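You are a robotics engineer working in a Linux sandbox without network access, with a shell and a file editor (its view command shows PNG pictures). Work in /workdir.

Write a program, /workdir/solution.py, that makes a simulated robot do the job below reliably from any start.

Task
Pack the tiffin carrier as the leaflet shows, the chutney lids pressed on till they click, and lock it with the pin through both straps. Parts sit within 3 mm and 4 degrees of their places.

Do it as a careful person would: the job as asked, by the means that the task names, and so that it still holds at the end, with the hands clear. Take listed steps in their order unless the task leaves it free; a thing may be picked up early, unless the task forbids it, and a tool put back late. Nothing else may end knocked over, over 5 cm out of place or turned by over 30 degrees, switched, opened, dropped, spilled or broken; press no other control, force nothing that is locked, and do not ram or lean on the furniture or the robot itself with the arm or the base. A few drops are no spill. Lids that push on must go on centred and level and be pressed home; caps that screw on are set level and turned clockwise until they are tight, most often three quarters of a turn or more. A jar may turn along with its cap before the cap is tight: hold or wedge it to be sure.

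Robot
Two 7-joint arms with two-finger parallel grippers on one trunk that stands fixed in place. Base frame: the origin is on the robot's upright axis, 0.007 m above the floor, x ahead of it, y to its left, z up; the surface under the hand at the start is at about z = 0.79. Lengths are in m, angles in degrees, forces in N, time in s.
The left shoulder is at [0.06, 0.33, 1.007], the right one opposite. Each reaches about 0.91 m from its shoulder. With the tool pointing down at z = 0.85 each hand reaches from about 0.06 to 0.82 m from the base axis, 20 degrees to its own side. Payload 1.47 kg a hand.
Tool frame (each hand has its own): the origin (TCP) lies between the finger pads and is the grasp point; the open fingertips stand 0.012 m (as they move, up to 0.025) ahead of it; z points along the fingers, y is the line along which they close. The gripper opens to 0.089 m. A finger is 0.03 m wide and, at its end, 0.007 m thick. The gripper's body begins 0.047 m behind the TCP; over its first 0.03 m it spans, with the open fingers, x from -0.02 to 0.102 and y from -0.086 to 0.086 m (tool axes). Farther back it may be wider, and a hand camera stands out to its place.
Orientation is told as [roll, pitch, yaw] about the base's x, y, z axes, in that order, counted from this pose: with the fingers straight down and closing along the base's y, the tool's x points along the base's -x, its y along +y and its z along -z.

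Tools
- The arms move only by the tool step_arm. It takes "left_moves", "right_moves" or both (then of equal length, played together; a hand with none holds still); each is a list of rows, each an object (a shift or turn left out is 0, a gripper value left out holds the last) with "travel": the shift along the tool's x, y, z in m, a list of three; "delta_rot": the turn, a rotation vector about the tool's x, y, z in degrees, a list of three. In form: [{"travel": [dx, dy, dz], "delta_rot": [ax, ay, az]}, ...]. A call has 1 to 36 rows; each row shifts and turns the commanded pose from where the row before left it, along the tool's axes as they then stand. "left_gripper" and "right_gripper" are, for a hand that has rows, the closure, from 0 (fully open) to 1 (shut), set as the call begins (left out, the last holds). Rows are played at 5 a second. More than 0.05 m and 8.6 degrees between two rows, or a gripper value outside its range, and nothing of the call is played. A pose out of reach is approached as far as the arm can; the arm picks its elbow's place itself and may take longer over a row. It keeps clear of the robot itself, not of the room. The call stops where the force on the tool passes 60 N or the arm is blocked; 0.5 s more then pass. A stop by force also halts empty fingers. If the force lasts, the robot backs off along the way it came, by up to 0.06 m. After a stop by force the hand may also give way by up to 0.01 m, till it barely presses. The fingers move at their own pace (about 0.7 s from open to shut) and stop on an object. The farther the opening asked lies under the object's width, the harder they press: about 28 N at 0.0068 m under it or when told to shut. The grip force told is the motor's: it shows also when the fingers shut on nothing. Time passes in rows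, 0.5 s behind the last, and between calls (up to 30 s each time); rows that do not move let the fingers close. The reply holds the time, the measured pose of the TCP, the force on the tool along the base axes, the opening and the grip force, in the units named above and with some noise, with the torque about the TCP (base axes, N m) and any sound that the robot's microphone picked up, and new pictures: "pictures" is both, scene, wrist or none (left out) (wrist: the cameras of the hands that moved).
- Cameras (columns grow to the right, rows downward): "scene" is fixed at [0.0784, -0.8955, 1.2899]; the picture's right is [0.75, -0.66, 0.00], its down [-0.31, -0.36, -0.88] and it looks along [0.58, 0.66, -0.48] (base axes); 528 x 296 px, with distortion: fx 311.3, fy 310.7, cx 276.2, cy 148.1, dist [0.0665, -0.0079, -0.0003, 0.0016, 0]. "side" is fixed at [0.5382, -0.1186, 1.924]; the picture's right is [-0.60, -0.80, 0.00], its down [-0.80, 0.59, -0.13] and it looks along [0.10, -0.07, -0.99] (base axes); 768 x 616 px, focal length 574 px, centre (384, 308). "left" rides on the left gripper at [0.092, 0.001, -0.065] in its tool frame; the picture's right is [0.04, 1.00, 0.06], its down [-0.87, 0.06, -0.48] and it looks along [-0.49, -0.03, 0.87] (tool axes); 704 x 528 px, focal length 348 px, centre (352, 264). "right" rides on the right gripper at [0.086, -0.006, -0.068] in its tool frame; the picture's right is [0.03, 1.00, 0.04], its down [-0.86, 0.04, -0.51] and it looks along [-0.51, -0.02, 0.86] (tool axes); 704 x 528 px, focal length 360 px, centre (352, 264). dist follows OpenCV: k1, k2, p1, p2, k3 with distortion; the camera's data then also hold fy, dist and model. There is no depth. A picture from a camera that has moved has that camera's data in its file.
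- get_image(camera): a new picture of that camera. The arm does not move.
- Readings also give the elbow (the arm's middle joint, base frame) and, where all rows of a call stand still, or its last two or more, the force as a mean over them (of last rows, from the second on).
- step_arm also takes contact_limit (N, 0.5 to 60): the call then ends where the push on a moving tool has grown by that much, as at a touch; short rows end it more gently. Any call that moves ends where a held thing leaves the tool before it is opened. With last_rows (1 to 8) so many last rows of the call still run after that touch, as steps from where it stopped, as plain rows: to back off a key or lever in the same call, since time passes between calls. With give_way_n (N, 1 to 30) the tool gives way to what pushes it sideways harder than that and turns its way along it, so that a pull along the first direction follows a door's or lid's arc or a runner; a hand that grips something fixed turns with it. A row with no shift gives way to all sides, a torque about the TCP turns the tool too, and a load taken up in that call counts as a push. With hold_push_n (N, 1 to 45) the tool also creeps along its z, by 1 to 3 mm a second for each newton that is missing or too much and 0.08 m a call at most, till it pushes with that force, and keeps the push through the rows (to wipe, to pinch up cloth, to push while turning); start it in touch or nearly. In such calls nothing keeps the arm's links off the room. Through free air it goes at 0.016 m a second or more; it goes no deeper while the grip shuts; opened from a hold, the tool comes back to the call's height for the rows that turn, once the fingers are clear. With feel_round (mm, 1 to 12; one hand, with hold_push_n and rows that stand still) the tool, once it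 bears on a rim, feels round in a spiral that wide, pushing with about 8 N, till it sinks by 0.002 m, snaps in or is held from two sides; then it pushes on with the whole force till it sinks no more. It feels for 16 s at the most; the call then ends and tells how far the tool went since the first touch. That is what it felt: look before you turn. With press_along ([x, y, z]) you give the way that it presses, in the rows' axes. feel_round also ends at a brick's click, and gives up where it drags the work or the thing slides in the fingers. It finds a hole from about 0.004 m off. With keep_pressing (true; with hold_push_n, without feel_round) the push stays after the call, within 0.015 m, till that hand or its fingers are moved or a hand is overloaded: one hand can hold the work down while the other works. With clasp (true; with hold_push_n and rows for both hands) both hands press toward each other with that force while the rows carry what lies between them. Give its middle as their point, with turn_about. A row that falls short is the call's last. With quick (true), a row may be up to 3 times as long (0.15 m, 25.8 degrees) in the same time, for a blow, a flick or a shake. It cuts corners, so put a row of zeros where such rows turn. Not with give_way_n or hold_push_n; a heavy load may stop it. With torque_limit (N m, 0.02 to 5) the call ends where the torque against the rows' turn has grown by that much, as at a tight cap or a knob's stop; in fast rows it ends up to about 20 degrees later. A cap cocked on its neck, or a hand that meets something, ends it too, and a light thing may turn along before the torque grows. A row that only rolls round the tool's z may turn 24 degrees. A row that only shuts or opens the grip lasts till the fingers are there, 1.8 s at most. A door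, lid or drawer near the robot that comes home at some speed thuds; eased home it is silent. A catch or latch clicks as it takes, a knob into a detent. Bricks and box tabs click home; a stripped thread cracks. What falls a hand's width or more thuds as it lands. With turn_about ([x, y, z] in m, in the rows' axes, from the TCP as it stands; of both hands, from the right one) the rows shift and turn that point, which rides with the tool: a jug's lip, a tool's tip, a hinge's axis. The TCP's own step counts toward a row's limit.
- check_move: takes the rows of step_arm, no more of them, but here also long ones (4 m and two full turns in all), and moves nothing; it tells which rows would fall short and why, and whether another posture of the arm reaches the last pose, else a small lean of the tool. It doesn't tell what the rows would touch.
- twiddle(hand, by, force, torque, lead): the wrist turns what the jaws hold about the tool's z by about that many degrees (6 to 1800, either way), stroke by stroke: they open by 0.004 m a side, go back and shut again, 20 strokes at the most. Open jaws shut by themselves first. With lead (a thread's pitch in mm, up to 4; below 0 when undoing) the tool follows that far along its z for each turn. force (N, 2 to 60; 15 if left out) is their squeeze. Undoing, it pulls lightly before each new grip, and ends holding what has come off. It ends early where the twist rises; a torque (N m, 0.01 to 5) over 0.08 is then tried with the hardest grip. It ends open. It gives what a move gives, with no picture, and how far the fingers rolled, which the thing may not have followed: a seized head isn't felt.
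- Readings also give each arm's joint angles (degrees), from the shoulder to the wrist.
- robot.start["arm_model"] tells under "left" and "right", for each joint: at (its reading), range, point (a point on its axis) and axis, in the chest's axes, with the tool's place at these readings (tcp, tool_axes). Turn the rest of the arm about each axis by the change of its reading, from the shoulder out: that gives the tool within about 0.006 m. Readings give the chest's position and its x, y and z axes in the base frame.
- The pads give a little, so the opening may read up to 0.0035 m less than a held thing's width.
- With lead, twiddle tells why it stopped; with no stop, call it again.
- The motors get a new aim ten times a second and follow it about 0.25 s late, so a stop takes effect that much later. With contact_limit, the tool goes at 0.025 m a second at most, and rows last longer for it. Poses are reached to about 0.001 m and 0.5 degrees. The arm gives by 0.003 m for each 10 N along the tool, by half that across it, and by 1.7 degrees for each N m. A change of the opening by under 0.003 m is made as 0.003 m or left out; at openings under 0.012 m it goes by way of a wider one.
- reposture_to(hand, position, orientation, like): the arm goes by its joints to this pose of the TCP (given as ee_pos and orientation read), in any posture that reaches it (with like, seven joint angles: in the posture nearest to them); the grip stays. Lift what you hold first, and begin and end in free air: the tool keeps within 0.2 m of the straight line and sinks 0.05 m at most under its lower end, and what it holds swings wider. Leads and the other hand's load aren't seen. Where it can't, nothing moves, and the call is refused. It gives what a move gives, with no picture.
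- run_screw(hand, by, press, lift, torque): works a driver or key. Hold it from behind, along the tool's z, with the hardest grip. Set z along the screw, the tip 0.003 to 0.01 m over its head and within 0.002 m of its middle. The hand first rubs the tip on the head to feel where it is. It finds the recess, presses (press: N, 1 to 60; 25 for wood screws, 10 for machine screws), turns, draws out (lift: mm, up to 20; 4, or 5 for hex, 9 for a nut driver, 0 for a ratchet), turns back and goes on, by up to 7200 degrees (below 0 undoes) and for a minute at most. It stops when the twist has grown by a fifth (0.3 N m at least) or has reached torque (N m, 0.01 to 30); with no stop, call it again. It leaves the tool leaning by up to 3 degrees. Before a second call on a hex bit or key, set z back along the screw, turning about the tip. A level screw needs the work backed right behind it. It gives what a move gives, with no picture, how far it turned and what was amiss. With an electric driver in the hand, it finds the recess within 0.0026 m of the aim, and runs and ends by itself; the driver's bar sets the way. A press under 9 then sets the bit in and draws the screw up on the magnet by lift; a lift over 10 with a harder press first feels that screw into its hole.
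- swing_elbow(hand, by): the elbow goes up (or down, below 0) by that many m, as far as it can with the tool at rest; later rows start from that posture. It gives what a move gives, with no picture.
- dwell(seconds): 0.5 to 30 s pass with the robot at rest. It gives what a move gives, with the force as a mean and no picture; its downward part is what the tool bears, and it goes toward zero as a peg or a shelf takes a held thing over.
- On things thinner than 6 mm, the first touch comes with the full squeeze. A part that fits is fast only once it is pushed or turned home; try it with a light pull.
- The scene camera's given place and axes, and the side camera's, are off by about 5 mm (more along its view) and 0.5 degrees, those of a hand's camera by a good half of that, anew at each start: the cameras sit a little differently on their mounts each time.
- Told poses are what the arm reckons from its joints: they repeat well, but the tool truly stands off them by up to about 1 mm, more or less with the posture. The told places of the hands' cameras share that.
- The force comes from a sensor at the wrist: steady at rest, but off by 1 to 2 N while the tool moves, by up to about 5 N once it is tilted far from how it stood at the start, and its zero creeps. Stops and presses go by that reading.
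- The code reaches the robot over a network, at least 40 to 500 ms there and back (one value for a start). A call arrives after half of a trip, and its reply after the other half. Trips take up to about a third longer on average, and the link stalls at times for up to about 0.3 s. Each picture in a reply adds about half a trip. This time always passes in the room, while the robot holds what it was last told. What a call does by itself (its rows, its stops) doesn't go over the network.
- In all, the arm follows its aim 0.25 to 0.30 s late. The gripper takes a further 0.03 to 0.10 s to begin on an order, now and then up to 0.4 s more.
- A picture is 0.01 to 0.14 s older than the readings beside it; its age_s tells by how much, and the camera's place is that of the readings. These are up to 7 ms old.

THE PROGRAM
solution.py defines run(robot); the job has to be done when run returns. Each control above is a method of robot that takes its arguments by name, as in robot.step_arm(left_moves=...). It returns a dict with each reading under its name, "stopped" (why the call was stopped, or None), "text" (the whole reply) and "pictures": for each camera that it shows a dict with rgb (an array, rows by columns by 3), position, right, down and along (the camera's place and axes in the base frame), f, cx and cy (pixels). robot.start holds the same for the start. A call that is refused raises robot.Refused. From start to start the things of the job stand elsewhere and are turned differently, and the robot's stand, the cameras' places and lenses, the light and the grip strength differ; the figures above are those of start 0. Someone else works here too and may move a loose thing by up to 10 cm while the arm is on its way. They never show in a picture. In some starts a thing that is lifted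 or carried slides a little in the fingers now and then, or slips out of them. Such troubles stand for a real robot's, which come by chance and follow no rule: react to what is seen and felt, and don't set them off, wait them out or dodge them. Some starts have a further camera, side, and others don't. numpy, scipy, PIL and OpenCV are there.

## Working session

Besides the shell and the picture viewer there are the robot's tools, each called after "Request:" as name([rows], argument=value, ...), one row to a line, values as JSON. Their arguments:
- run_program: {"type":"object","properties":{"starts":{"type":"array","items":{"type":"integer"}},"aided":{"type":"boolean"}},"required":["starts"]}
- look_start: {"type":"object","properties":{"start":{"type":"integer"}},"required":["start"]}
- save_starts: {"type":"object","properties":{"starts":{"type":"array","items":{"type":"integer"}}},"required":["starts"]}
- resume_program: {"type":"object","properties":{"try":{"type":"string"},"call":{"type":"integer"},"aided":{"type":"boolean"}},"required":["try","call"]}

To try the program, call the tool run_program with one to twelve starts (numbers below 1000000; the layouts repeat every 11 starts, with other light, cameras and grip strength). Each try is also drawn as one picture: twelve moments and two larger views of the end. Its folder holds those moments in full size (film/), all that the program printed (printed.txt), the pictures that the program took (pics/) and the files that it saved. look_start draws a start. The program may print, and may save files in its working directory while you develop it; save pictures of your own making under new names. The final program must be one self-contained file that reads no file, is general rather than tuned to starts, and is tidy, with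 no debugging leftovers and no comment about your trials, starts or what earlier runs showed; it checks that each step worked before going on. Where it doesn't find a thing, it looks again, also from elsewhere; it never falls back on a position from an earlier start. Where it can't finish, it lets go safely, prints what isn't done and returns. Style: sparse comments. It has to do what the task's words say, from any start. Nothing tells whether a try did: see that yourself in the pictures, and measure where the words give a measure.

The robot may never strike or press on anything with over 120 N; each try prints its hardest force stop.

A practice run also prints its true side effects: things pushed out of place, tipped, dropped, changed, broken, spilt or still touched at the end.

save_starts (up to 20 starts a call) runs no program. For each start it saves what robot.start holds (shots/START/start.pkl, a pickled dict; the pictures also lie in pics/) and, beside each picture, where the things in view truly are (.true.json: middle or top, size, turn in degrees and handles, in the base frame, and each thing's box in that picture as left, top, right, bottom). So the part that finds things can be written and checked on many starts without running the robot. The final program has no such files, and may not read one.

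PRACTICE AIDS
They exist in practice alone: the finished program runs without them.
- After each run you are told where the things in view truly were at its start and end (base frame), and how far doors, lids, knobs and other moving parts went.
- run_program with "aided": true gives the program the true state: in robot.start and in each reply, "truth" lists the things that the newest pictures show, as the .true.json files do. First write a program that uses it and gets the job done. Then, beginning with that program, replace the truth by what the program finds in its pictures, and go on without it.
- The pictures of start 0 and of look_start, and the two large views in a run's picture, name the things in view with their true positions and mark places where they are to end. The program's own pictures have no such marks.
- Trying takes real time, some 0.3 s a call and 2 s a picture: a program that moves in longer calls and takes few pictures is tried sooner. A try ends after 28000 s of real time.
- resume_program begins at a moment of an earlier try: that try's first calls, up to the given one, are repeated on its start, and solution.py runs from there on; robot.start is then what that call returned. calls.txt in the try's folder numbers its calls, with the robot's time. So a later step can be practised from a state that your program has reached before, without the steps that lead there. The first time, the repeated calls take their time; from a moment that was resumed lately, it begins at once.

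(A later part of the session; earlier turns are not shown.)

View /workdir/v/sides0.png

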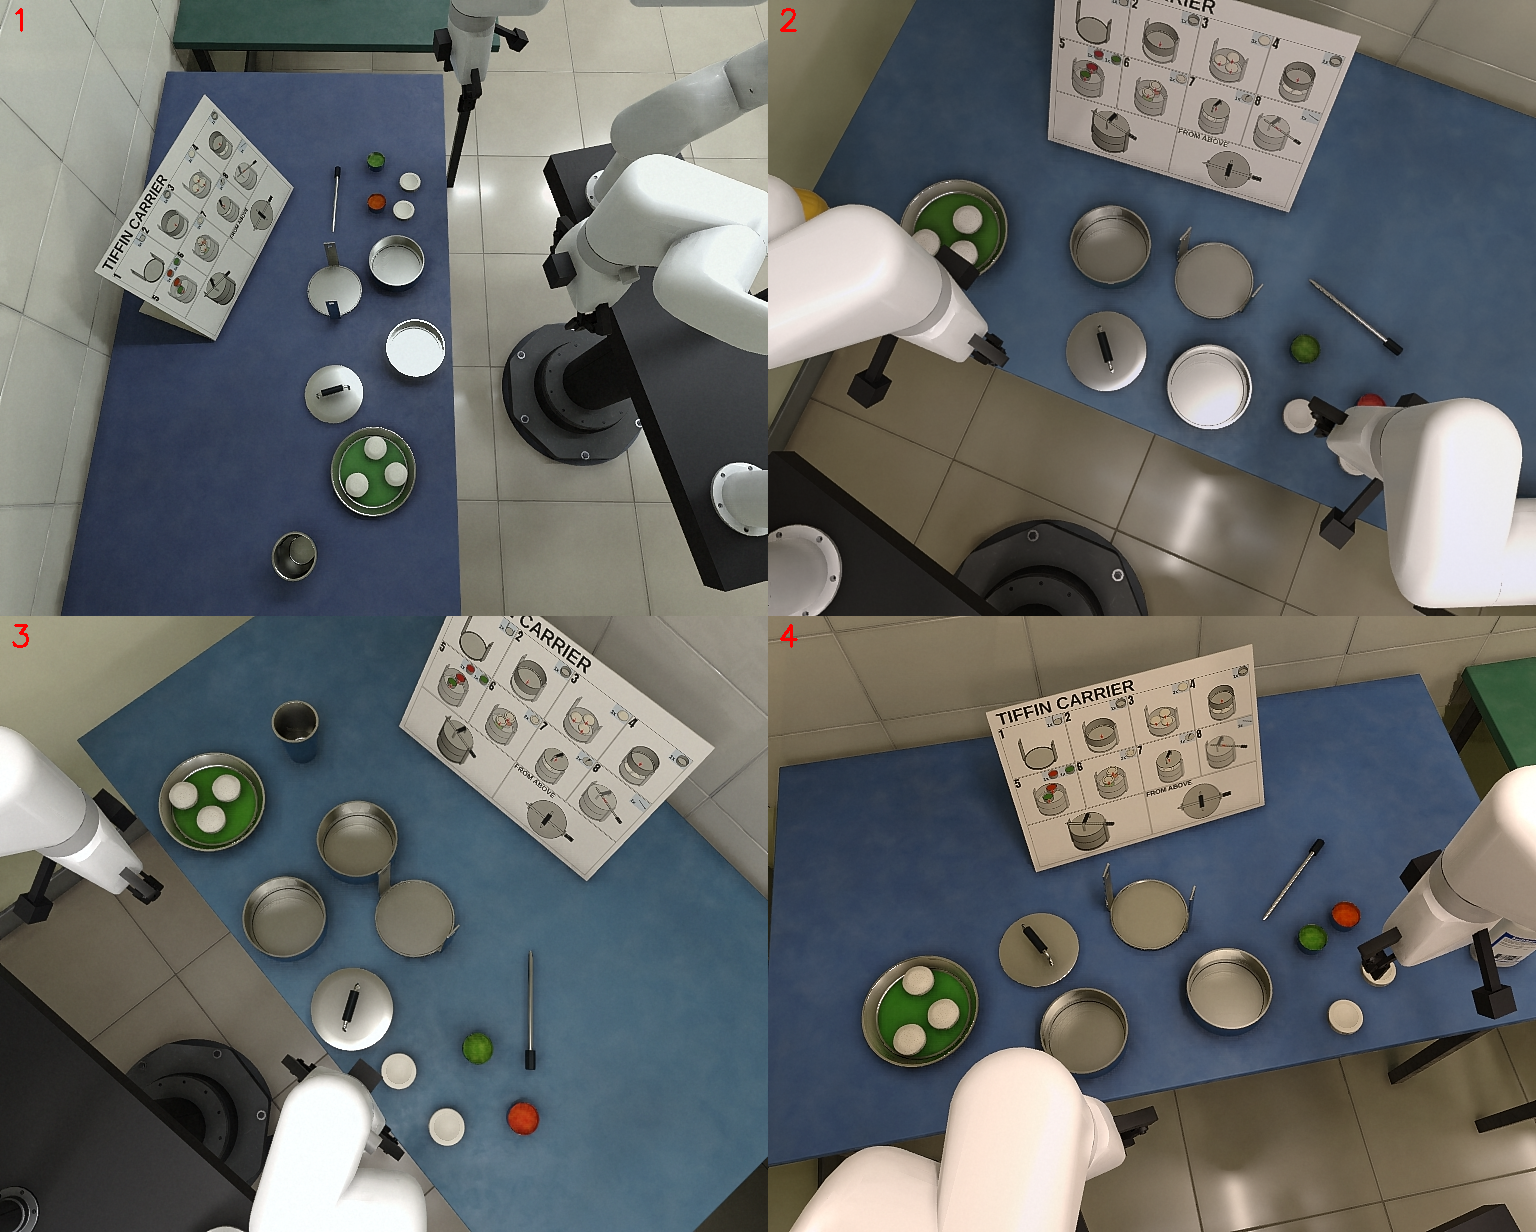

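View /workdir/v/sides1.png

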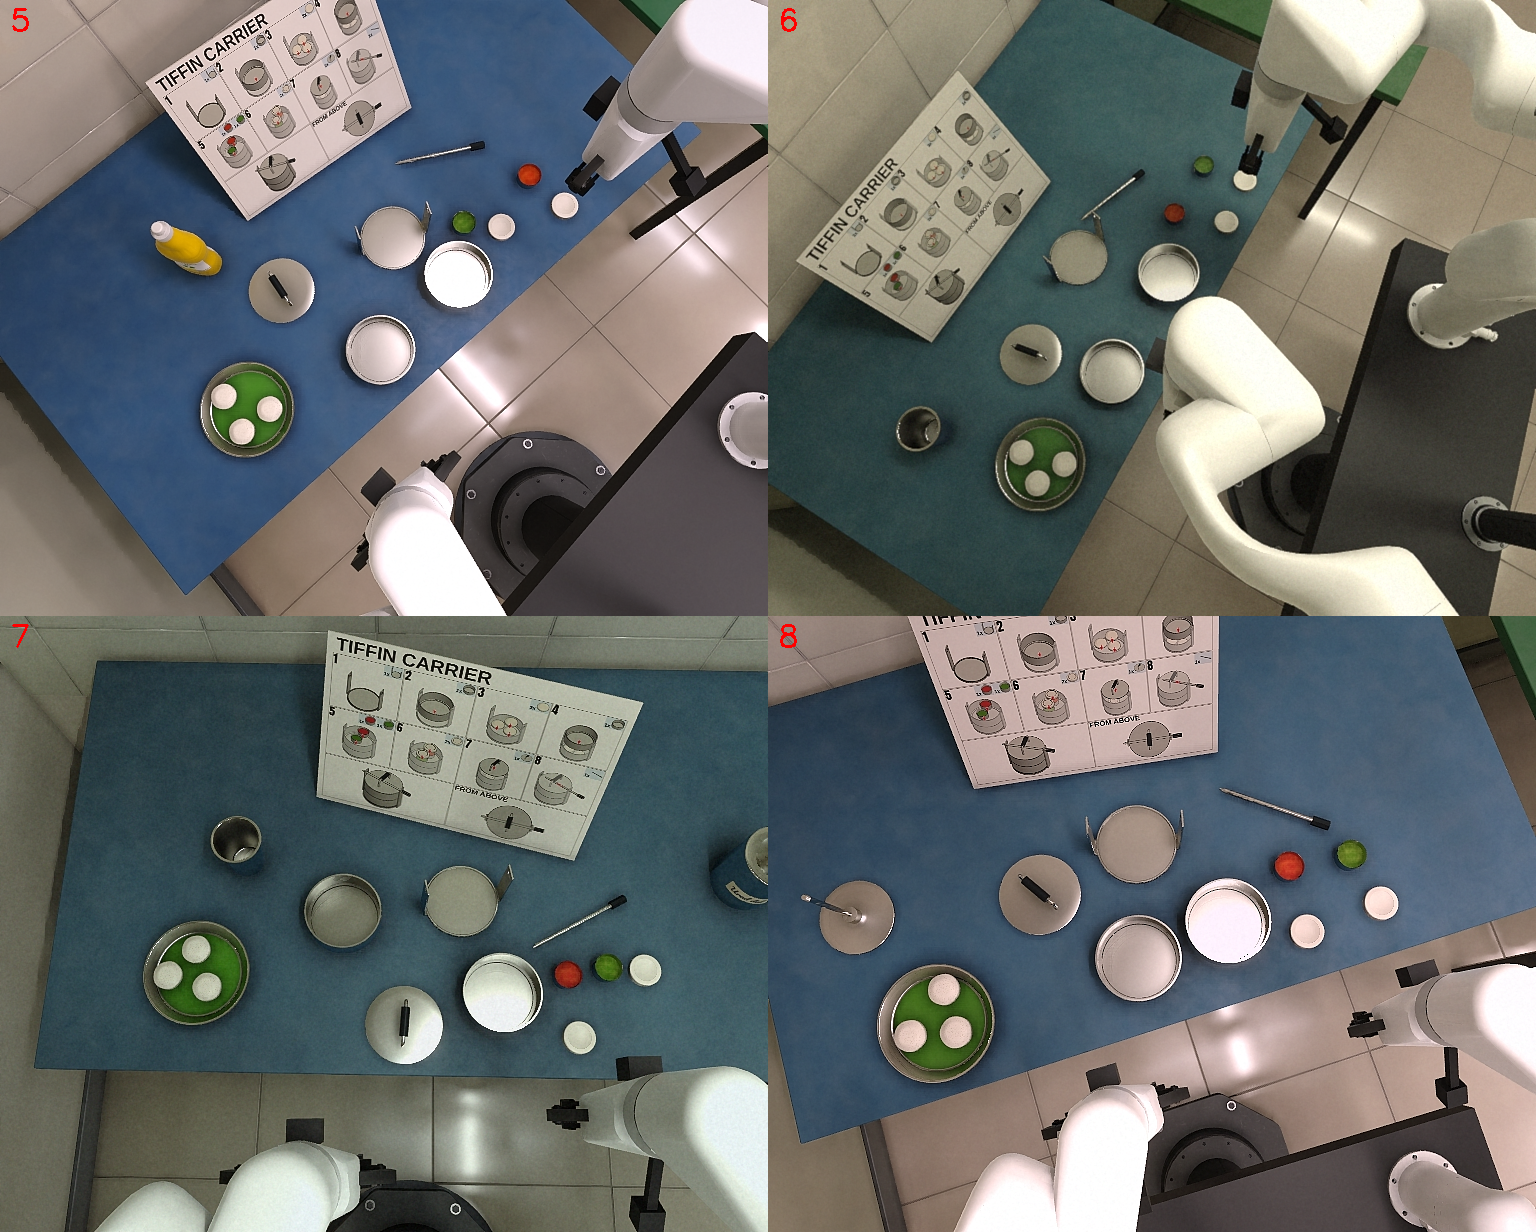

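View /workdir/v/sides2.png

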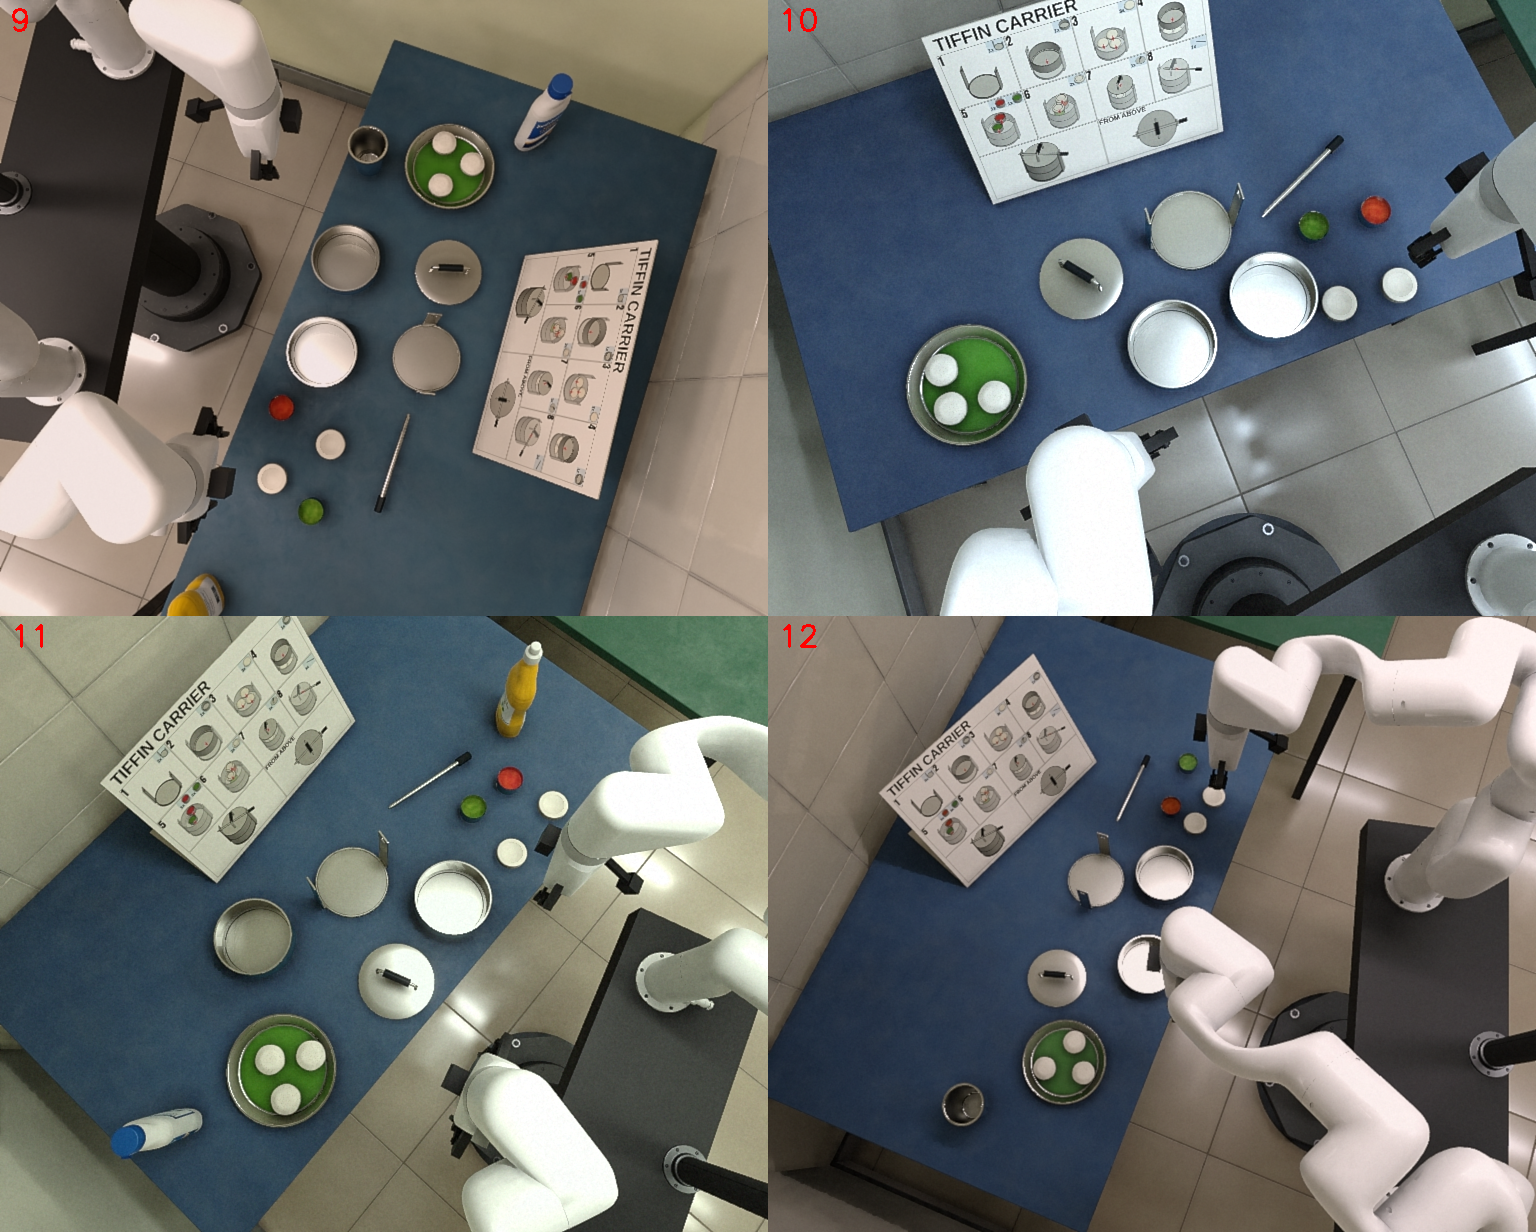

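Request:
look_start(start=7)

```text
t: 0.0
left_ee_pos: [0.3667, 0.1383, 1.0789]
left_orientation: [0.0, 0.0, 0.0]
left_wrist_force: [0.0, 0.0, 0.0]
left_moment: [0.0, 0.0, 0.0]
left_gripper_width: 0.0888
left_grasp_force: 0.0
left_joint angles: [57.7, -24.5, -20.3, 120.6, -8.3, 82.6, -139.8]
left_elbow: [0.0351, 0.404, 1.2942]
right_ee_pos: [0.4229, -0.1879, 1.0685]
right_orientation: [0.0, 0.0, 0.0]
right_wrist_force: [0.0, 0.0, 0.0]
right_moment: [0.0, 0.0, 0.0]
right_gripper_width: 0.0888
right_grasp_force: 0.1
right_joint angles: [93.4, -35.9, -53.3, 116.4, -28.1, 87.4, -132.6]
right_elbow: [0.111, -0.4732, 1.2632]
chest position: [0.0002, 0.0, 1.0069]
chest axes: [[1.0, -0.0002, 0.0], [0.0002, 1.0, 0.0], [0.0, 0.0, 1.0]]
pictures: runs/002_start7/pics/000_scene.png, runs/002_start7/pics/000_right.png, runs/002_start7/pics/000_left.png, runs/002_start7/pics/000_side.png
```

View /workdir/runs/002_start7/pics/000_side.png

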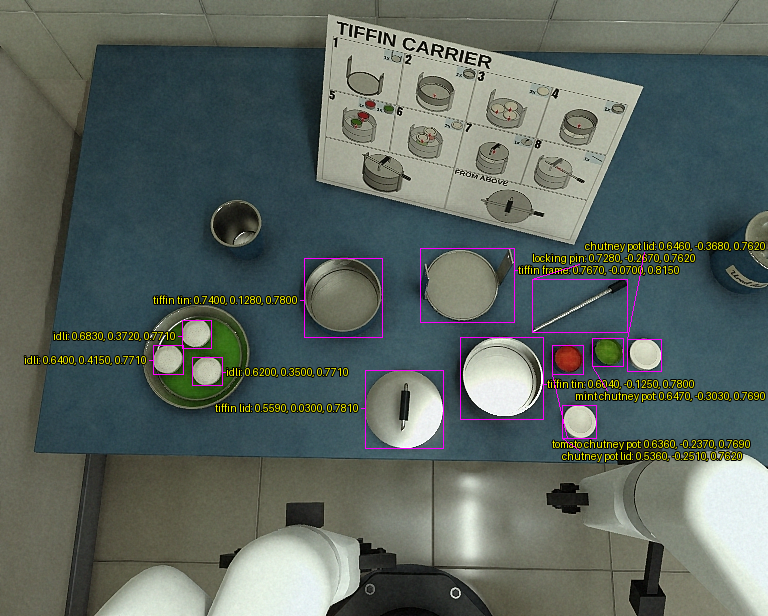

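View /workdir/runs/002_start7/pics/000_right.png

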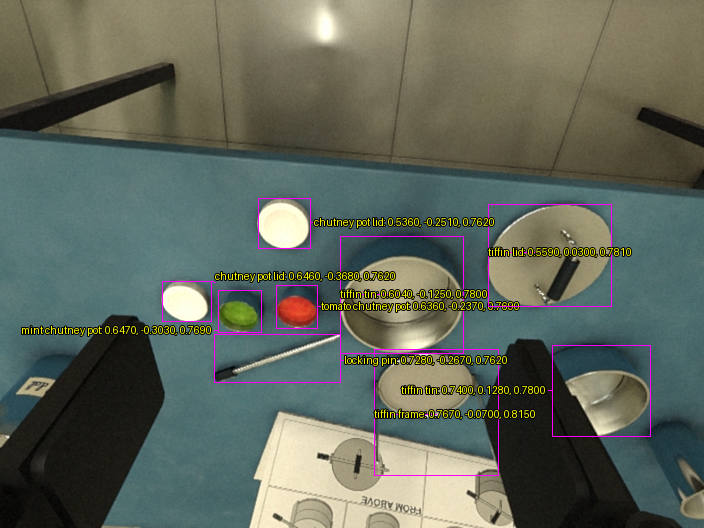

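```bash
mkdir -p /workdir/dev; cd /workdir/dev; cat > base0.py <<'E'
import math, time, pickle
import numpy as np
import cv2
from scipy.spatial.transform import Rotation as Rot

DOWN = np.diag([-1.0, 1.0, -1.0])

def rotv(v, deg=True):
    return Rot.from_rotvec(np.asarray(v, float), degrees=deg).as_matrix()

def rz(a):
    return rotv([0, 0, a])

def tool_R(rpy):
    return Rot.from_euler('xyz', rpy, degrees=True).as_matrix() @ DOWN

def rpy_of(R):
    return Rot.from_matrix(R @ DOWN).as_euler('xyz', degrees=True)

class Kin:
    def __init__(self, m, chest, axes):
        A = np.array(axes, float).T
        self.q0 = np.array(m['at'], float)
        self.lim = np.array(m['range'], float)
        self.pt = np.array(m['point'], float) @ A.T + chest
        ax = np.array(m['axis'], float) @ A.T
        self.ax = ax / np.linalg.norm(ax, axis=1)[:, None]
        self.tcp = A @ np.array(m['tcp'], float) + chest
        self.R0 = A @ np.array(m['tool_axes'], float).T
    def fk(self, q):
        R = np.eye(3); t = np.zeros(3); pts = []; axs = []
        Rs = Rot.from_rotvec(self.ax * np.radians(np.asarray(q) - self.q0)[:, None]).as_matrix()
        for i in range(7):
            pts.append(R @ self.pt[i] + t); axs.append(R @ self.ax[i])
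            t = t + R @ (self.pt[i] - Rs[i] @ self.pt[i]); R = R @ Rs[i]
        return R @ self.tcp + t, R @ self.R0, np.array(pts), np.array(axs)
    def ik(self, p, R, q, n=60):
        q = np.array(q, float)
        for _ in range(n):
            pp, RR, pts, axs = self.fk(q)
            e = np.r_[p - pp, 0.3 * Rot.from_matrix(R @ RR.T).as_rotvec()]
            if np.linalg.norm(e) < 2e-4: break
            J = np.vstack([np.cross(axs, pp - pts).T, 0.3 * axs.T])
            dq = np.degrees(J.T @ np.linalg.solve(J @ J.T + 1e-4 * np.eye(6), e))
            dq *= min(1, 15 / max(1e-9, abs(dq).max()))
            q = np.clip(q + dq, self.lim[:, 0], self.lim[:, 1])
        return q, np.linalg.norm(e)

class Bot:
    def __init__(self, robot):
        self.r = robot; self.s = robot.start; self.n = 0
        self.cmd = {h: self.pose(h) for h in ('left', 'right')}
        self.mount = {}
        for h in ('left', 'right'):
            if h in self.s['pictures']:
                c = self.s['pictures'][h]; p, R = self.pose(h)
                self.mount[h] = (R.T @ (c['position'] - p), R.T @ np.array([c['right'], c['down'], c['along']]).T)
    def pose(self, h):
        return np.array(self.s[h + '_ee_pos'], float), tool_R(self.s[h + '_orientation'])
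    def rows(self, h, p, R, step=0.04, ang=8.0, start=None):
        p0, R0 = start or self.cmd[h]
        rv = Rot.from_matrix(R0.T @ R).as_rotvec(degrees=True)
        n = max(1, math.ceil(np.linalg.norm(p - p0) / step), math.ceil(np.linalg.norm(rv) / ang))
        out = []
        for i in range(n):
            Ri = R0 @ rotv(rv * i / n)
            out.append({'travel': (Ri.T @ (p - p0) / n).tolist(), 'delta_rot': (rv / n).tolist()})
        return out
    def move(self, h, p=None, R=None, step=0.04, ang=8.0, grip=None, still=0, verbose=True, **kw):
        p = self.cmd[h][0] if p is None else np.array(p, float)
        R = self.cmd[h][1] if R is None else R
        rows = self.rows(h, p, R, step, ang) + [{'travel': [0, 0, 0]}] * still
        if grip is not None: kw[h + '_gripper'] = grip
        while rows:
            self.s = self.r.step_arm(**{h + '_moves': rows[:36]}, **kw); rows = rows[36:]
            if self.s['stopped']: break
        pm, Rm = self.pose(h)
        self.cmd[h] = (p, R)
        if verbose: print(h, 'to', p.round(4), 'err mm', ((pm - p) * 1000).round(1), 'deg', Rot.from_matrix(Rm @ R.T).as_rotvec(degrees=True).round(2), 'stop', self.s['stopped'], 'q', self.s[h + '_joint angles'], 'F', self.s[h + '_wrist_force'], 'w', self.s[h + '_gripper_width'], self.s[h + '_grasp_force'], 't', self.s['t'])
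        if self.s['stopped'] or np.linalg.norm(pm - p) > 0.01: self.cmd[h] = (pm, Rm)
        return self.s
    def cam_to(self, h, cpos, Rc, **kw):
        mp, mR = self.mount[h]
        R = Rc @ mR.T
        return self.move(h, np.array(cpos) - R @ mp, R, **kw)
    def pic(self, cam, name=None):
        s = self.r.get_image(camera=cam)
        c = s['pictures'][cam]
        if name:
            d = dict(c); d['read'] = {k: v for k, v in s.items() if k != 'pictures'}
            pickle.dump(d, open(name + '.pkl', 'wb'))
        return c

def aim(cpos, target, down_hint):
    z = np.array(target, float) - cpos; z /= np.linalg.norm(z)
    y = np.array(down_hint, float); y -= z * (y @ z); y /= np.linalg.norm(y)
    return np.array([np.cross(y, z), y, z]).T
E
cat > /tmp/a.py <<'E'
exec(open('/workdir/dev/base0.py').read())
import json
s=pickle.load(open('/workdir/shots/7/start.pkl','rb'))
# leaflet corners by side camera
c=s['pictures']['side']
def ray(c,u,v): return c['right']*(u-c['cx'])/c['f']+c['down']*(v-c['cy'])/c['f']+c['along']
def hit(c,u,v,z):
    d=ray(c,u,v); return c['position']+d*(z-c['position'][2])/d[2]
a=hit(c,317,180,.757); b=hit(c,575,244,.757); print(a,b,np.linalg.norm(a-b))
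for z in np.arange(.9,1.1,.02):
    e=hit(c,328,15,z); f=hit(c,643,86,z); print(z,e,f,np.linalg.norm(e-f))
for h in ('left','right'):
    k=Kin(s['arm_model'][h],np.array(s['chest position']),s['chest axes'])
    for p in ([.75,-.2,.75],[.75,-.25,.72],[.72,.1,.72],[.86,-.02,.83],[.7,.2,.72],[.55,-.5,.72],[.6,.45,.72]):
        o=[]
        for yaw in (0,):
            q,e=k.ik(np.array(p),rz(yaw)@DOWN,k.q0); print(h,p,yaw,q.round(0),round(e,4))
E
python3 /tmp/a.py
```

```text
[0.96547961 0.18162528 0.757     ] [ 0.84214975 -0.26957002  0.757     ] 0.46774721257434665
0.9 [1.19638708 0.15457694 0.9       ] [ 1.05932851 -0.3568287   0.9       ] 0.5294532879141077
0.92 [1.18009043 0.15263498 0.92      ] [ 1.0459639  -0.34783033  0.92      ] 0.5181268725132284
0.9400000000000001 [1.16379378 0.15069302 0.94      ] [ 1.0325993  -0.33883196  0.94      ] 0.506800457112349
0.9600000000000001 [1.14749712 0.14875106 0.96      ] [ 1.01923469 -0.3298336   0.96      ] 0.49547404171146964
0.9800000000000001 [1.13120047 0.1468091  0.98      ] [ 1.00587008 -0.32083523  0.98      ] 0.48414762631059005
1.0 [1.11490381 0.14486714 1.        ] [ 0.99250548 -0.31183686  1.        ] 0.47282121090971074
1.02 [1.09860716 0.14292518 1.02      ] [ 0.97914087 -0.30283849  1.02      ] 0.4614947955088313
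1.04 [1.08231051 0.14098322 1.04      ] [ 0.96577627 -0.29384012  1.04      ] 0.45016838010795196
1.06 [1.06601385 0.13904126 1.06      ] [ 0.95241166 -0.28484176  1.06      ] 0.43884196470707243
1.08 [1.0497172 0.1370993 1.08     ] [ 0.93904705 -0.27584339  1.08      ] 0.4275155493061932
1.1 [1.03342054 0.13515734 1.1       ] [ 0.92568245 -0.26684502  1.1       ] 0.4161891339053137
left [0.75, -0.2, 0.75] 0 [  38.   80.   -1.   26.    1.   68. -142.] 0.1264
left [0.75, -0.25, 0.72] 0 [  40.   81.   -1.   26.    2.   66. -140.] 0.1568
left [0.72, 0.1, 0.72] 0 [  31.   69.  -24.   54.   25.   62. -171.] 0.0
left [0.86, -0.02, 0.83] 0 [  24.   77.   -1.   21.    1.   76. -157.] 0.1292
left [0.7, 0.2, 0.72] 0 [  19.   55.  -11.   77.   12.   49. -175.] 0.0002
left [0.55, -0.5, 0.72] 0 [  59.   83.   -0.   25.    0.   62. -120.] 0.2072
left [0.6, 0.45, 0.72] 0 [ -35.   41.   24.  107.  -26.   37. -175.] 0.0002
right [0.75, -0.2, 0.75] 0 [ 171.  -73. -134.   51.  -47.   71. -153.] 0.0
right [0.75, -0.25, 0.72] 0 [ 165.  -74. -134.   55.  -48.   67. -155.] 0.0001
right [0.72, 0.1, 0.72] 0 [ 175.  -91. -101.   27.  -81.   84. -133.] 0.2454
right [0.86, -0.02, 0.83] 0 [ 175.  -80. -161.   14.  -20.   85. -153.] 0.3479
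right [0.7, 0.2, 0.72] 0 [ 175.  -91. -101.   26.  -80.   84. -125.] 0.388
right [0.55, -0.5, 0.72] 0 [ 106.  -58. -119.  112.  -66.   54. -159.] 0.0
right [0.6, 0.45, 0.72] 0 [175. -91. -98.  36. -85.  84. -99.] 0.6716
```

```bash
cd /workdir/dev; cat > /tmp/a.py <<'E'
exec(open('/workdir/dev/base0.py').read())
def ray(c,u,v): return c['right']*(u-c['cx'])/c['f']+c['down']*(v-c['cy'])/c['f']+c['along']
def hit(c,u,v,z):
    d=ray(c,u,v); return c['position']+d*(z-c['position'][2])/d[2]
for st,z0,px in ((1,.708,[(215,340),(294,187),(95,270),(205,95)]),(9,.714,[(524,254),(473,452),(658,240),(599,499)])):
    s=pickle.load(open(f'/workdir/shots/{st}/start.pkl','rb')); c=s['pictures']['side']
    a=hit(c,*px[0],z0); b=hit(c,*px[1],z0); w=np.linalg.norm(a-b)
    z=min(np.arange(.8,1.1,.002),key=lambda z:abs(np.linalg.norm(hit(c,*px[2],z)-hit(c,*px[3],z))-w))
    print(st,a,b,hit(c,*px[2],z),hit(c,*px[3],z),w)
E
python3 /tmp/a.py
```

```text
1 [ 0.98743858 -0.2029965   0.708     ] [ 0.76528217 -0.5357884   0.708     ] [ 1.10994389 -0.28690761  0.944     ] [ 0.88807877 -0.61954693  0.944     ] 0.40012987926986876
9 [0.91993433 0.01898012 0.714     ] [ 0.8612508  -0.37501478  0.714     ] [ 1.06652142 -0.00489153  0.966     ] [ 1.00514908 -0.39815199  0.966     ] 0.39834122836497743
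```

```bash
cd /workdir/dev; cat > e1.py <<'E'

def run(robot):
    b = Bot(robot)
    BL = np.array([0.92, 0.019, .714]); BR = np.array([.861, -.375, .714]); TL = np.array([1.0665, -.005, .966])
    ex = BR - BL; ey = TL - BL; n = np.cross(ex, ey); n /= np.linalg.norm(n)
    print(n)
    # gripper looks
    b.move('right', [0.45, -0.25, 1.0], rz(0) @ DOWN)
    cp = np.array([0.45, 0.02, 1.08])
    b.cam_to('left', cp, aim(cp, [0.45, -0.25, 1.08], [0, 0, 1]))
    b.pic('left', 'g_side')
    b.move('right', [0.45, -0.25, 1.0], rz(-90) @ DOWN)
    b.pic('left', 'g_front0')
    for g in (0.45, 1.0):
        b.move('right', grip=g, still=3)
        b.pic('left', 'g_front%d' % (g * 100))
    b.pic('scene'); b.pic('side')
    b.move('left', [0.4, 0.25, 1.05], DOWN)
    b.move('right', [0.5, -0.3, 1.0], DOWN, grip=0)
    for i, (u, v, d) in enumerate([(.5, .55, .28), (.62, .85, .16), (.15, .55, .16), (.38, .55, .16), (.75, .55, .16), (.25, .85, .18), (.72, .3, .17), (.3, .3, .17)]):
        t = BL + u * ex + v * ey
        cp = t + d * n
        b.cam_to('right', cp, aim(cp, t, ey))
        b.pic('right', 'leaf%d' % i)
E
cat base0.py e1.py > ../solution.py
```

```text
(no output)
```

Request:
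run_program(starts=[9], aided=true)

```text
start 9: the program ran to its end; ended at 35 s after 29 calls; force stops 0; side effects: none; picture: runs/003_start9/film.png
truly, at the start (base frame, m): tiffin frame middle [0.751, -0.21, 0.774], turned -88.0 degrees; tiffin tin middle [0.573, -0.045, 0.738], turned 165.0 degrees; tiffin tin middle [0.555, -0.228, 0.738], turned 153.0 degrees; idli middle [0.795, 0.188, 0.728], turned -155.0 degrees; idli middle [0.735, 0.226, 0.728], turned 47.0 degrees; idli middle [0.737, 0.135, 0.728], turned -96.0 degrees; mint chutney pot middle [0.576, -0.515, 0.727], turned 178.0 degrees; tomato chutney pot middle [0.493, -0.339, 0.727], turned 149.0 degrees; tiffin lid middle [0.774, -0.037, 0.739], turned -84.0 degrees; locking pin middle [0.713, -0.412, 0.719], turned -101.0 degrees; chutney pot lid middle [0.593, -0.394, 0.72], turned -149.0 degrees; chutney pot lid middle [0.495, -0.47, 0.72], turned 129.0 degrees; steel tumbler middle [0.588, 0.165, 0.761], turned -79.0 degrees; washing-up liquid middle [0.413, -0.685, 0.821], turned -56.0 degrees; steel idli dish middle [0.75, 0.176, 0.724], turned 170.0 degrees
truly, at the end (base frame, m): tiffin frame middle [0.751, -0.21, 0.774], turned -88.0 degrees; tiffin tin middle [0.573, -0.045, 0.738], turned 165.0 degrees; tiffin tin middle [0.555, -0.228, 0.738], turned 153.0 degrees; idli middle [0.795, 0.188, 0.728], turned -155.0 degrees; idli middle [0.735, 0.226, 0.728], turned 47.0 degrees; idli middle [0.737, 0.135, 0.728], turned -96.0 degrees; mint chutney pot middle [0.576, -0.515, 0.727], turned 178.0 degrees; tomato chutney pot middle [0.493, -0.339, 0.727], turned 149.0 degrees; tiffin lid middle [0.774, -0.037, 0.739], turned -84.0 degrees; locking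 pin middle [0.713, -0.412, 0.719], turned -101.0 degrees; chutney pot lid middle [0.593, -0.394, 0.72], turned -149.0 degrees; chutney pot lid middle [0.495, -0.47, 0.72], turned 129.0 degrees; leaflet middle [0.979, -0.194, 0.844], turned -99.0 degrees; steel tumbler middle [0.588, 0.165, 0.761], turned -79.0 degrees
op None q [158.2, -112.0, -46.5, 115.8, -89.7, 77.6, -175.4] F [-0.7, -0.8, -1.5] w 0.0889 0.1 t 6.2
right to [ 0.45 -0.25  1.  ] err mm [ 0.  -0.2 -0.6] deg [-0.16 -0.17 41.1 ] stop None q [-125.9, -112.0, 29.9, 117.5, 85.4, 152.2, 175.6] F [-0.4, 0.1, 0.6] w 0.0889 0.1 t 8.9
right to [ 0.45 -0.25  1.  ] err mm [-0.4  0.  -0.1] deg [-1.00e-01 -4.00e-02  4.12e+01] stop None q [-125.9, -111.8, 30.0, 117.4, 85.2, 152.2, 175.4] F [0.1, 0.2, 0.3] w 0.0486 0.0 t 11.5
right to [ 0.45 -0.25  1.  ] err mm [-0.4  0.  -0.1] deg [-1.00e-01 -4.00e-02  4.12e+01] stop None q [-125.9, -111.8, 30.0, 117.4, 85.2, 152.2, 175.4] F [0.0, 0.1, 0.3] w 0.0 21.3 t 13.8
left to [0.4  0.25 1.05] err mm [-1.1  0.8  1.3] deg [0.1 0.3 0.2] stop None q [115.1, -77.6, -48.2, 120.8, -54.3, 117.0, -110.4] F [0.1, 0.0, -0.2] w 0.0889 0.1 t 18.5
right to [ 0.5 -0.3  1. ] err mm [19.8 46.  -0.5] deg [2.00e-02 2.30e-01 4.14e+01] stop None q [-117.8, -96.1, 47.9, 105.6, 83.7, 132.2, 95.1] F [-0.4, 0.0, 0.3] w 0.0889 0.1 t 21.7
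right to [ 0.8363 -0.177   0.9834] err mm [-18.3  -6.7   2.6] deg [-0.52  1.78  3.02] stop None q [-132.4, -80.8, 77.2, 59.5, 91.3, 75.1, 175.5] F [-0.2, -0.6, 0.3] w 0.0889 0.0 t 24.5
right to [ 0.9755 -0.2468  0.9981] err mm [-156.7   63.5  -12.2] deg [-0.62  1.7   3.07] stop None q [-132.5, -80.8, 77.2, 59.1, 91.3, 75.1, 175.5] F [-0.3, -0.3, 0.0] w 0.0889 0.0 t 25.9
right to [ 0.9592 -0.0544  0.9225] err mm [-139.5 -128.3   63.5] deg [-0.62  1.7   3.07] stop None q [-132.8, -80.8, 77.2, 58.7, 91.3, 75.1, 175.7] F [-0.7, -0.2, -0.2] w 0.0889 0.1 t 27.2
right to [ 0.9457 -0.145   0.9225] err mm [-125.5  -36.9   62.5] deg [-0.64  1.6   3.07] stop None q [-132.5, -79.8, 79.3, 58.7, 89.3, 73.7, 175.8] F [-0.7, -0.5, -0.5] w 0.0889 0.0 t 28.6
right to [ 0.9238 -0.2908  0.9225] err mm [-96.7 101.7  57.3] deg [-0.36  1.24  3.17] stop None q [-134.0, -80.1, 80.0, 57.6, 90.0, 72.7, 175.5] F [-0.4, 0.2, 0.0] w 0.0889 0.0 t 30.0
right to [ 0.9803 -0.0984  1.0082] err mm [-153.5  -91.4  -28.2] deg [-0.36  1.24  3.07] stop None q [-134.0, -80.1, 80.0, 57.7, 90.0, 72.7, 175.5] F [-0.5, -0.3, -0.1] w 0.0889 0.0 t 31.4
right to [ 0.8805 -0.2717  0.8645] err mm [-6.2 10.5 13.8] deg [-0.2   0.2   1.08] stop None q [-146.4, -87.7, 86.2, 48.2, 94.5, 62.5, 175.3] F [-0.7, -0.4, -0.3] w 0.0889 0.1 t 33.4
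right to [ 0.9053 -0.1062  0.8645] err mm [ -30.8 -152.6   13.2] deg [-0.22  0.1   1.08] stop None q [-146.1, -85.9, 90.4, 48.2, 90.2, 60.4, 175.3] F [-0.4, -0.3, 0.0] w 0.0889 0.1 t 34.8
```

```bash
cd /workdir; ls -R runs/003_start9 | head -60; head -c 1200 runs/003_start9/printed.txt; head -c 1500 runs/003_start9/calls.txt
```

```text
runs/003_start9:
calls.txt
film
film.png
g_front0.pkl
g_front100.pkl
g_front45.pkl
g_side.pkl
leaf0.pkl
leaf1.pkl
leaf2.pkl
leaf3.pkl
leaf4.pkl
leaf5.pkl
leaf6.pkl
leaf7.pkl
pics
printed.txt
solution.py

runs/003_start9/film:
00_0s.png
01_6s.png
02_6s.png
03_11s.png
04_14s.png
05_14s.png
06_22s.png
07_22s.png
08_27s.png
09_33s.png
10_33s.png
11_35s.png

runs/003_start9/pics:
000_left.json
000_left.png
000_right.json
000_right.png
000_scene.json
000_scene.png
000_side.json
000_side.png
004_left.json
004_left.png
006_left.json
006_left.png
009_left.json
009_left.png
011_left.json
011_left.png
012_scene.json
012_scene.png
013_side.json
013_side.png
018_right.json
018_right.png
020_right.json
020_right.png
023_right.json
[-0.85212884  0.12760305  0.5075371 ]
right to [ 0.45 -0.25  1.  ] err mm [-0.4  0.5 -0.7] deg [-0.2  0.2  0. ] stop None q [-56.1, -30.6, 57.0, 125.6, 26.2, 74.2, 169.1] F [-0.1, 0.3, 0.2] w 0.0889 0.0 t 1.8
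left to [ 0.4548 -0.0841  1.1311] err mm [  0.2   7.7 -10.2] deg [3.17 2.93 4.82] stop None q [158.2, -112.0, -46.5, 115.8, -89.7, 77.6, -175.4] F [-0.7, -0.8, -1.5] w 0.0889 0.1 t 6.2
right to [ 0.45 -0.25  1.  ] err mm [ 0.  -0.2 -0.6] deg [-0.16 -0.17 41.1 ] stop None q [-125.9, -112.0, 29.9, 117.5, 85.4, 152.2, 175.6] F [-0.4, 0.1, 0.6] w 0.0889 0.1 t 8.9
right to [ 0.45 -0.25  1.  ] err mm [-0.4  0.  -0.1] deg [-1.00e-01 -4.00e-02  4.12e+01] stop None q [-125.9, -111.8, 30.0, 117.4, 85.2, 152.2, 175.4] F [0.1, 0.2, 0.3] w 0.0486 0.0 t 11.5
right to [ 0.45 -0.25  1.  ] err mm [-0.4  0.  -0.1] deg [-1.00e-01 -4.00e-02  4.12e+01] stop None q [-125.9, -111.8, 30.0, 117.4, 85.2, 152.2, 175.4] F [0.0, 0.1, 0.3] w 0.0 21.3 t 13.8
left to [0.4  0.25 1.05] err mm [-1.1  0.8  1.3] deg [0.1 0.3 0.2] stop None q [115.1, -77.6, -48.2, 120.8, -54.3, 117.0, -110.4] F [0.1, 0.0, -0.2] w 0.0889 0.1 t 18.5
right to [ 0.5 -0.3  1. ] err mm [19.8 46.  -0.5] deg [2.00e-02 2.30e-01 4.14e+01] s1 1.8 s step_arm
2 6.2 s step_arm
3 6.4 s get_image
4 8.9 s step_arm
5 9.3 s get_image
6 11.5 s step_arm
7 11.7 s get_image
8 13.8 s step_arm
9 14.1 s get_image
10 14.4 s get_image
11 14.8 s get_image
12 18.5 s step_arm
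13 21.7 s step_arm
14 24.5 s step_arm
15 24.7 s get_image
16 25.9 s step_arm
17 26.1 s get_image
18 27.2 s step_arm
19 27.5 s get_image
20 28.6 s step_arm
21 28.9 s get_image
22 30.0 s step_arm
23 30.3 s get_image
24 31.4 s step_arm
25 31.6 s get_image
26 33.4 s step_arm
27 33.6 s get_image
28 34.8 s step_arm
29 35.0 s get_image
```

View /workdir/runs/003_start9/film.png

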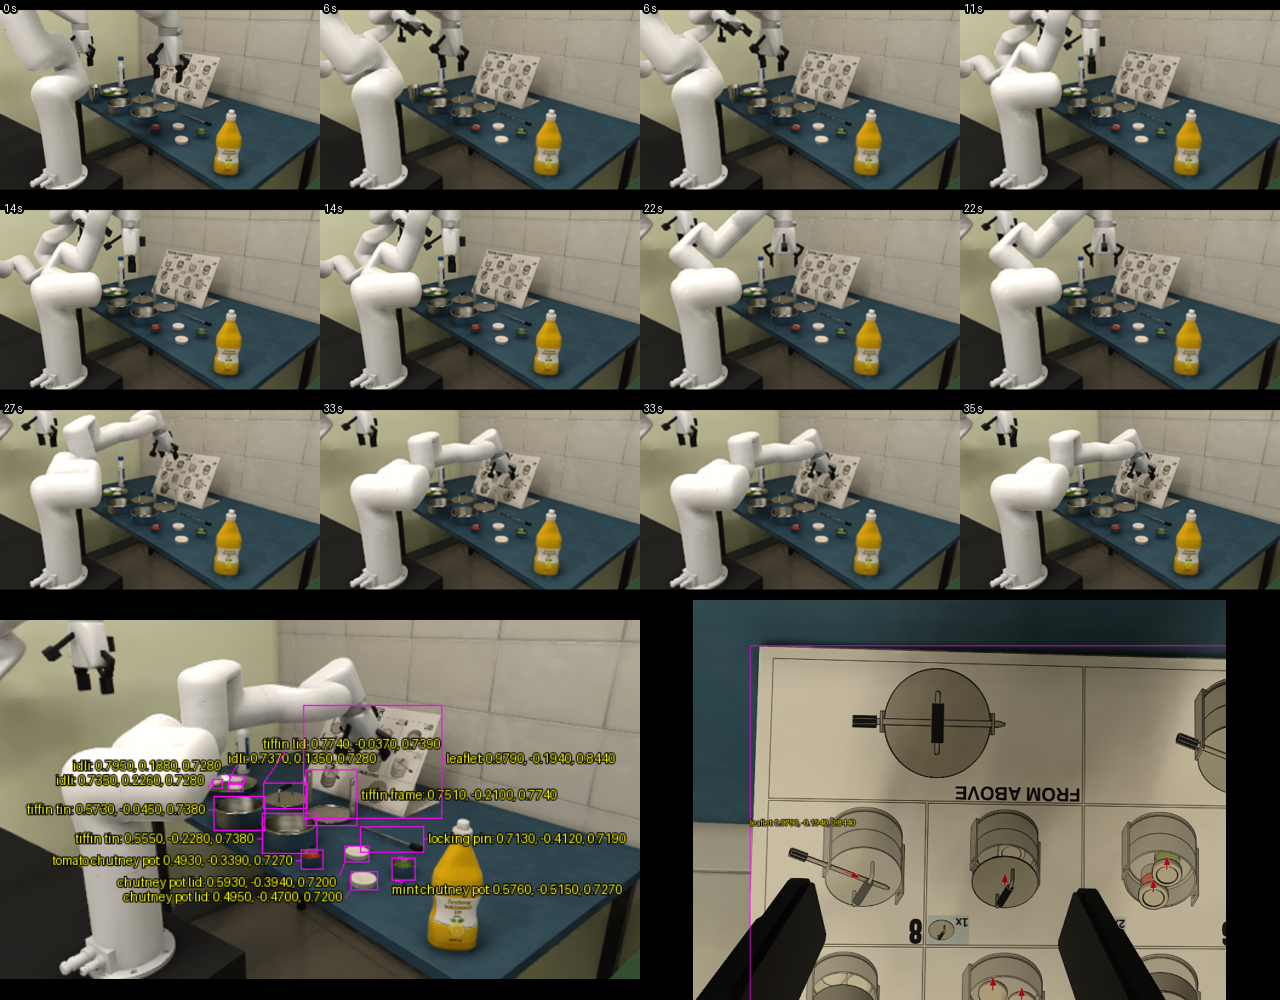

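```bash
cd /workdir; python3 -c "
import pickle,cv2,numpy as np
L=lambda n: pickle.load(open(f'runs/003_start9/{n}.pkl','rb'))['rgb'][::-1,::-1,::-1]
cv2.imwrite('v/a.png',np.vstack([np.hstack([L('g_side'),L('g_front0')]),np.hstack([L('g_front45'),L('g_front100')])]))
cv2.imwrite('v/b.png',np.vstack([np.hstack([L('leaf0'),L('leaf7')])]))
"
```

```text
(no output)
```

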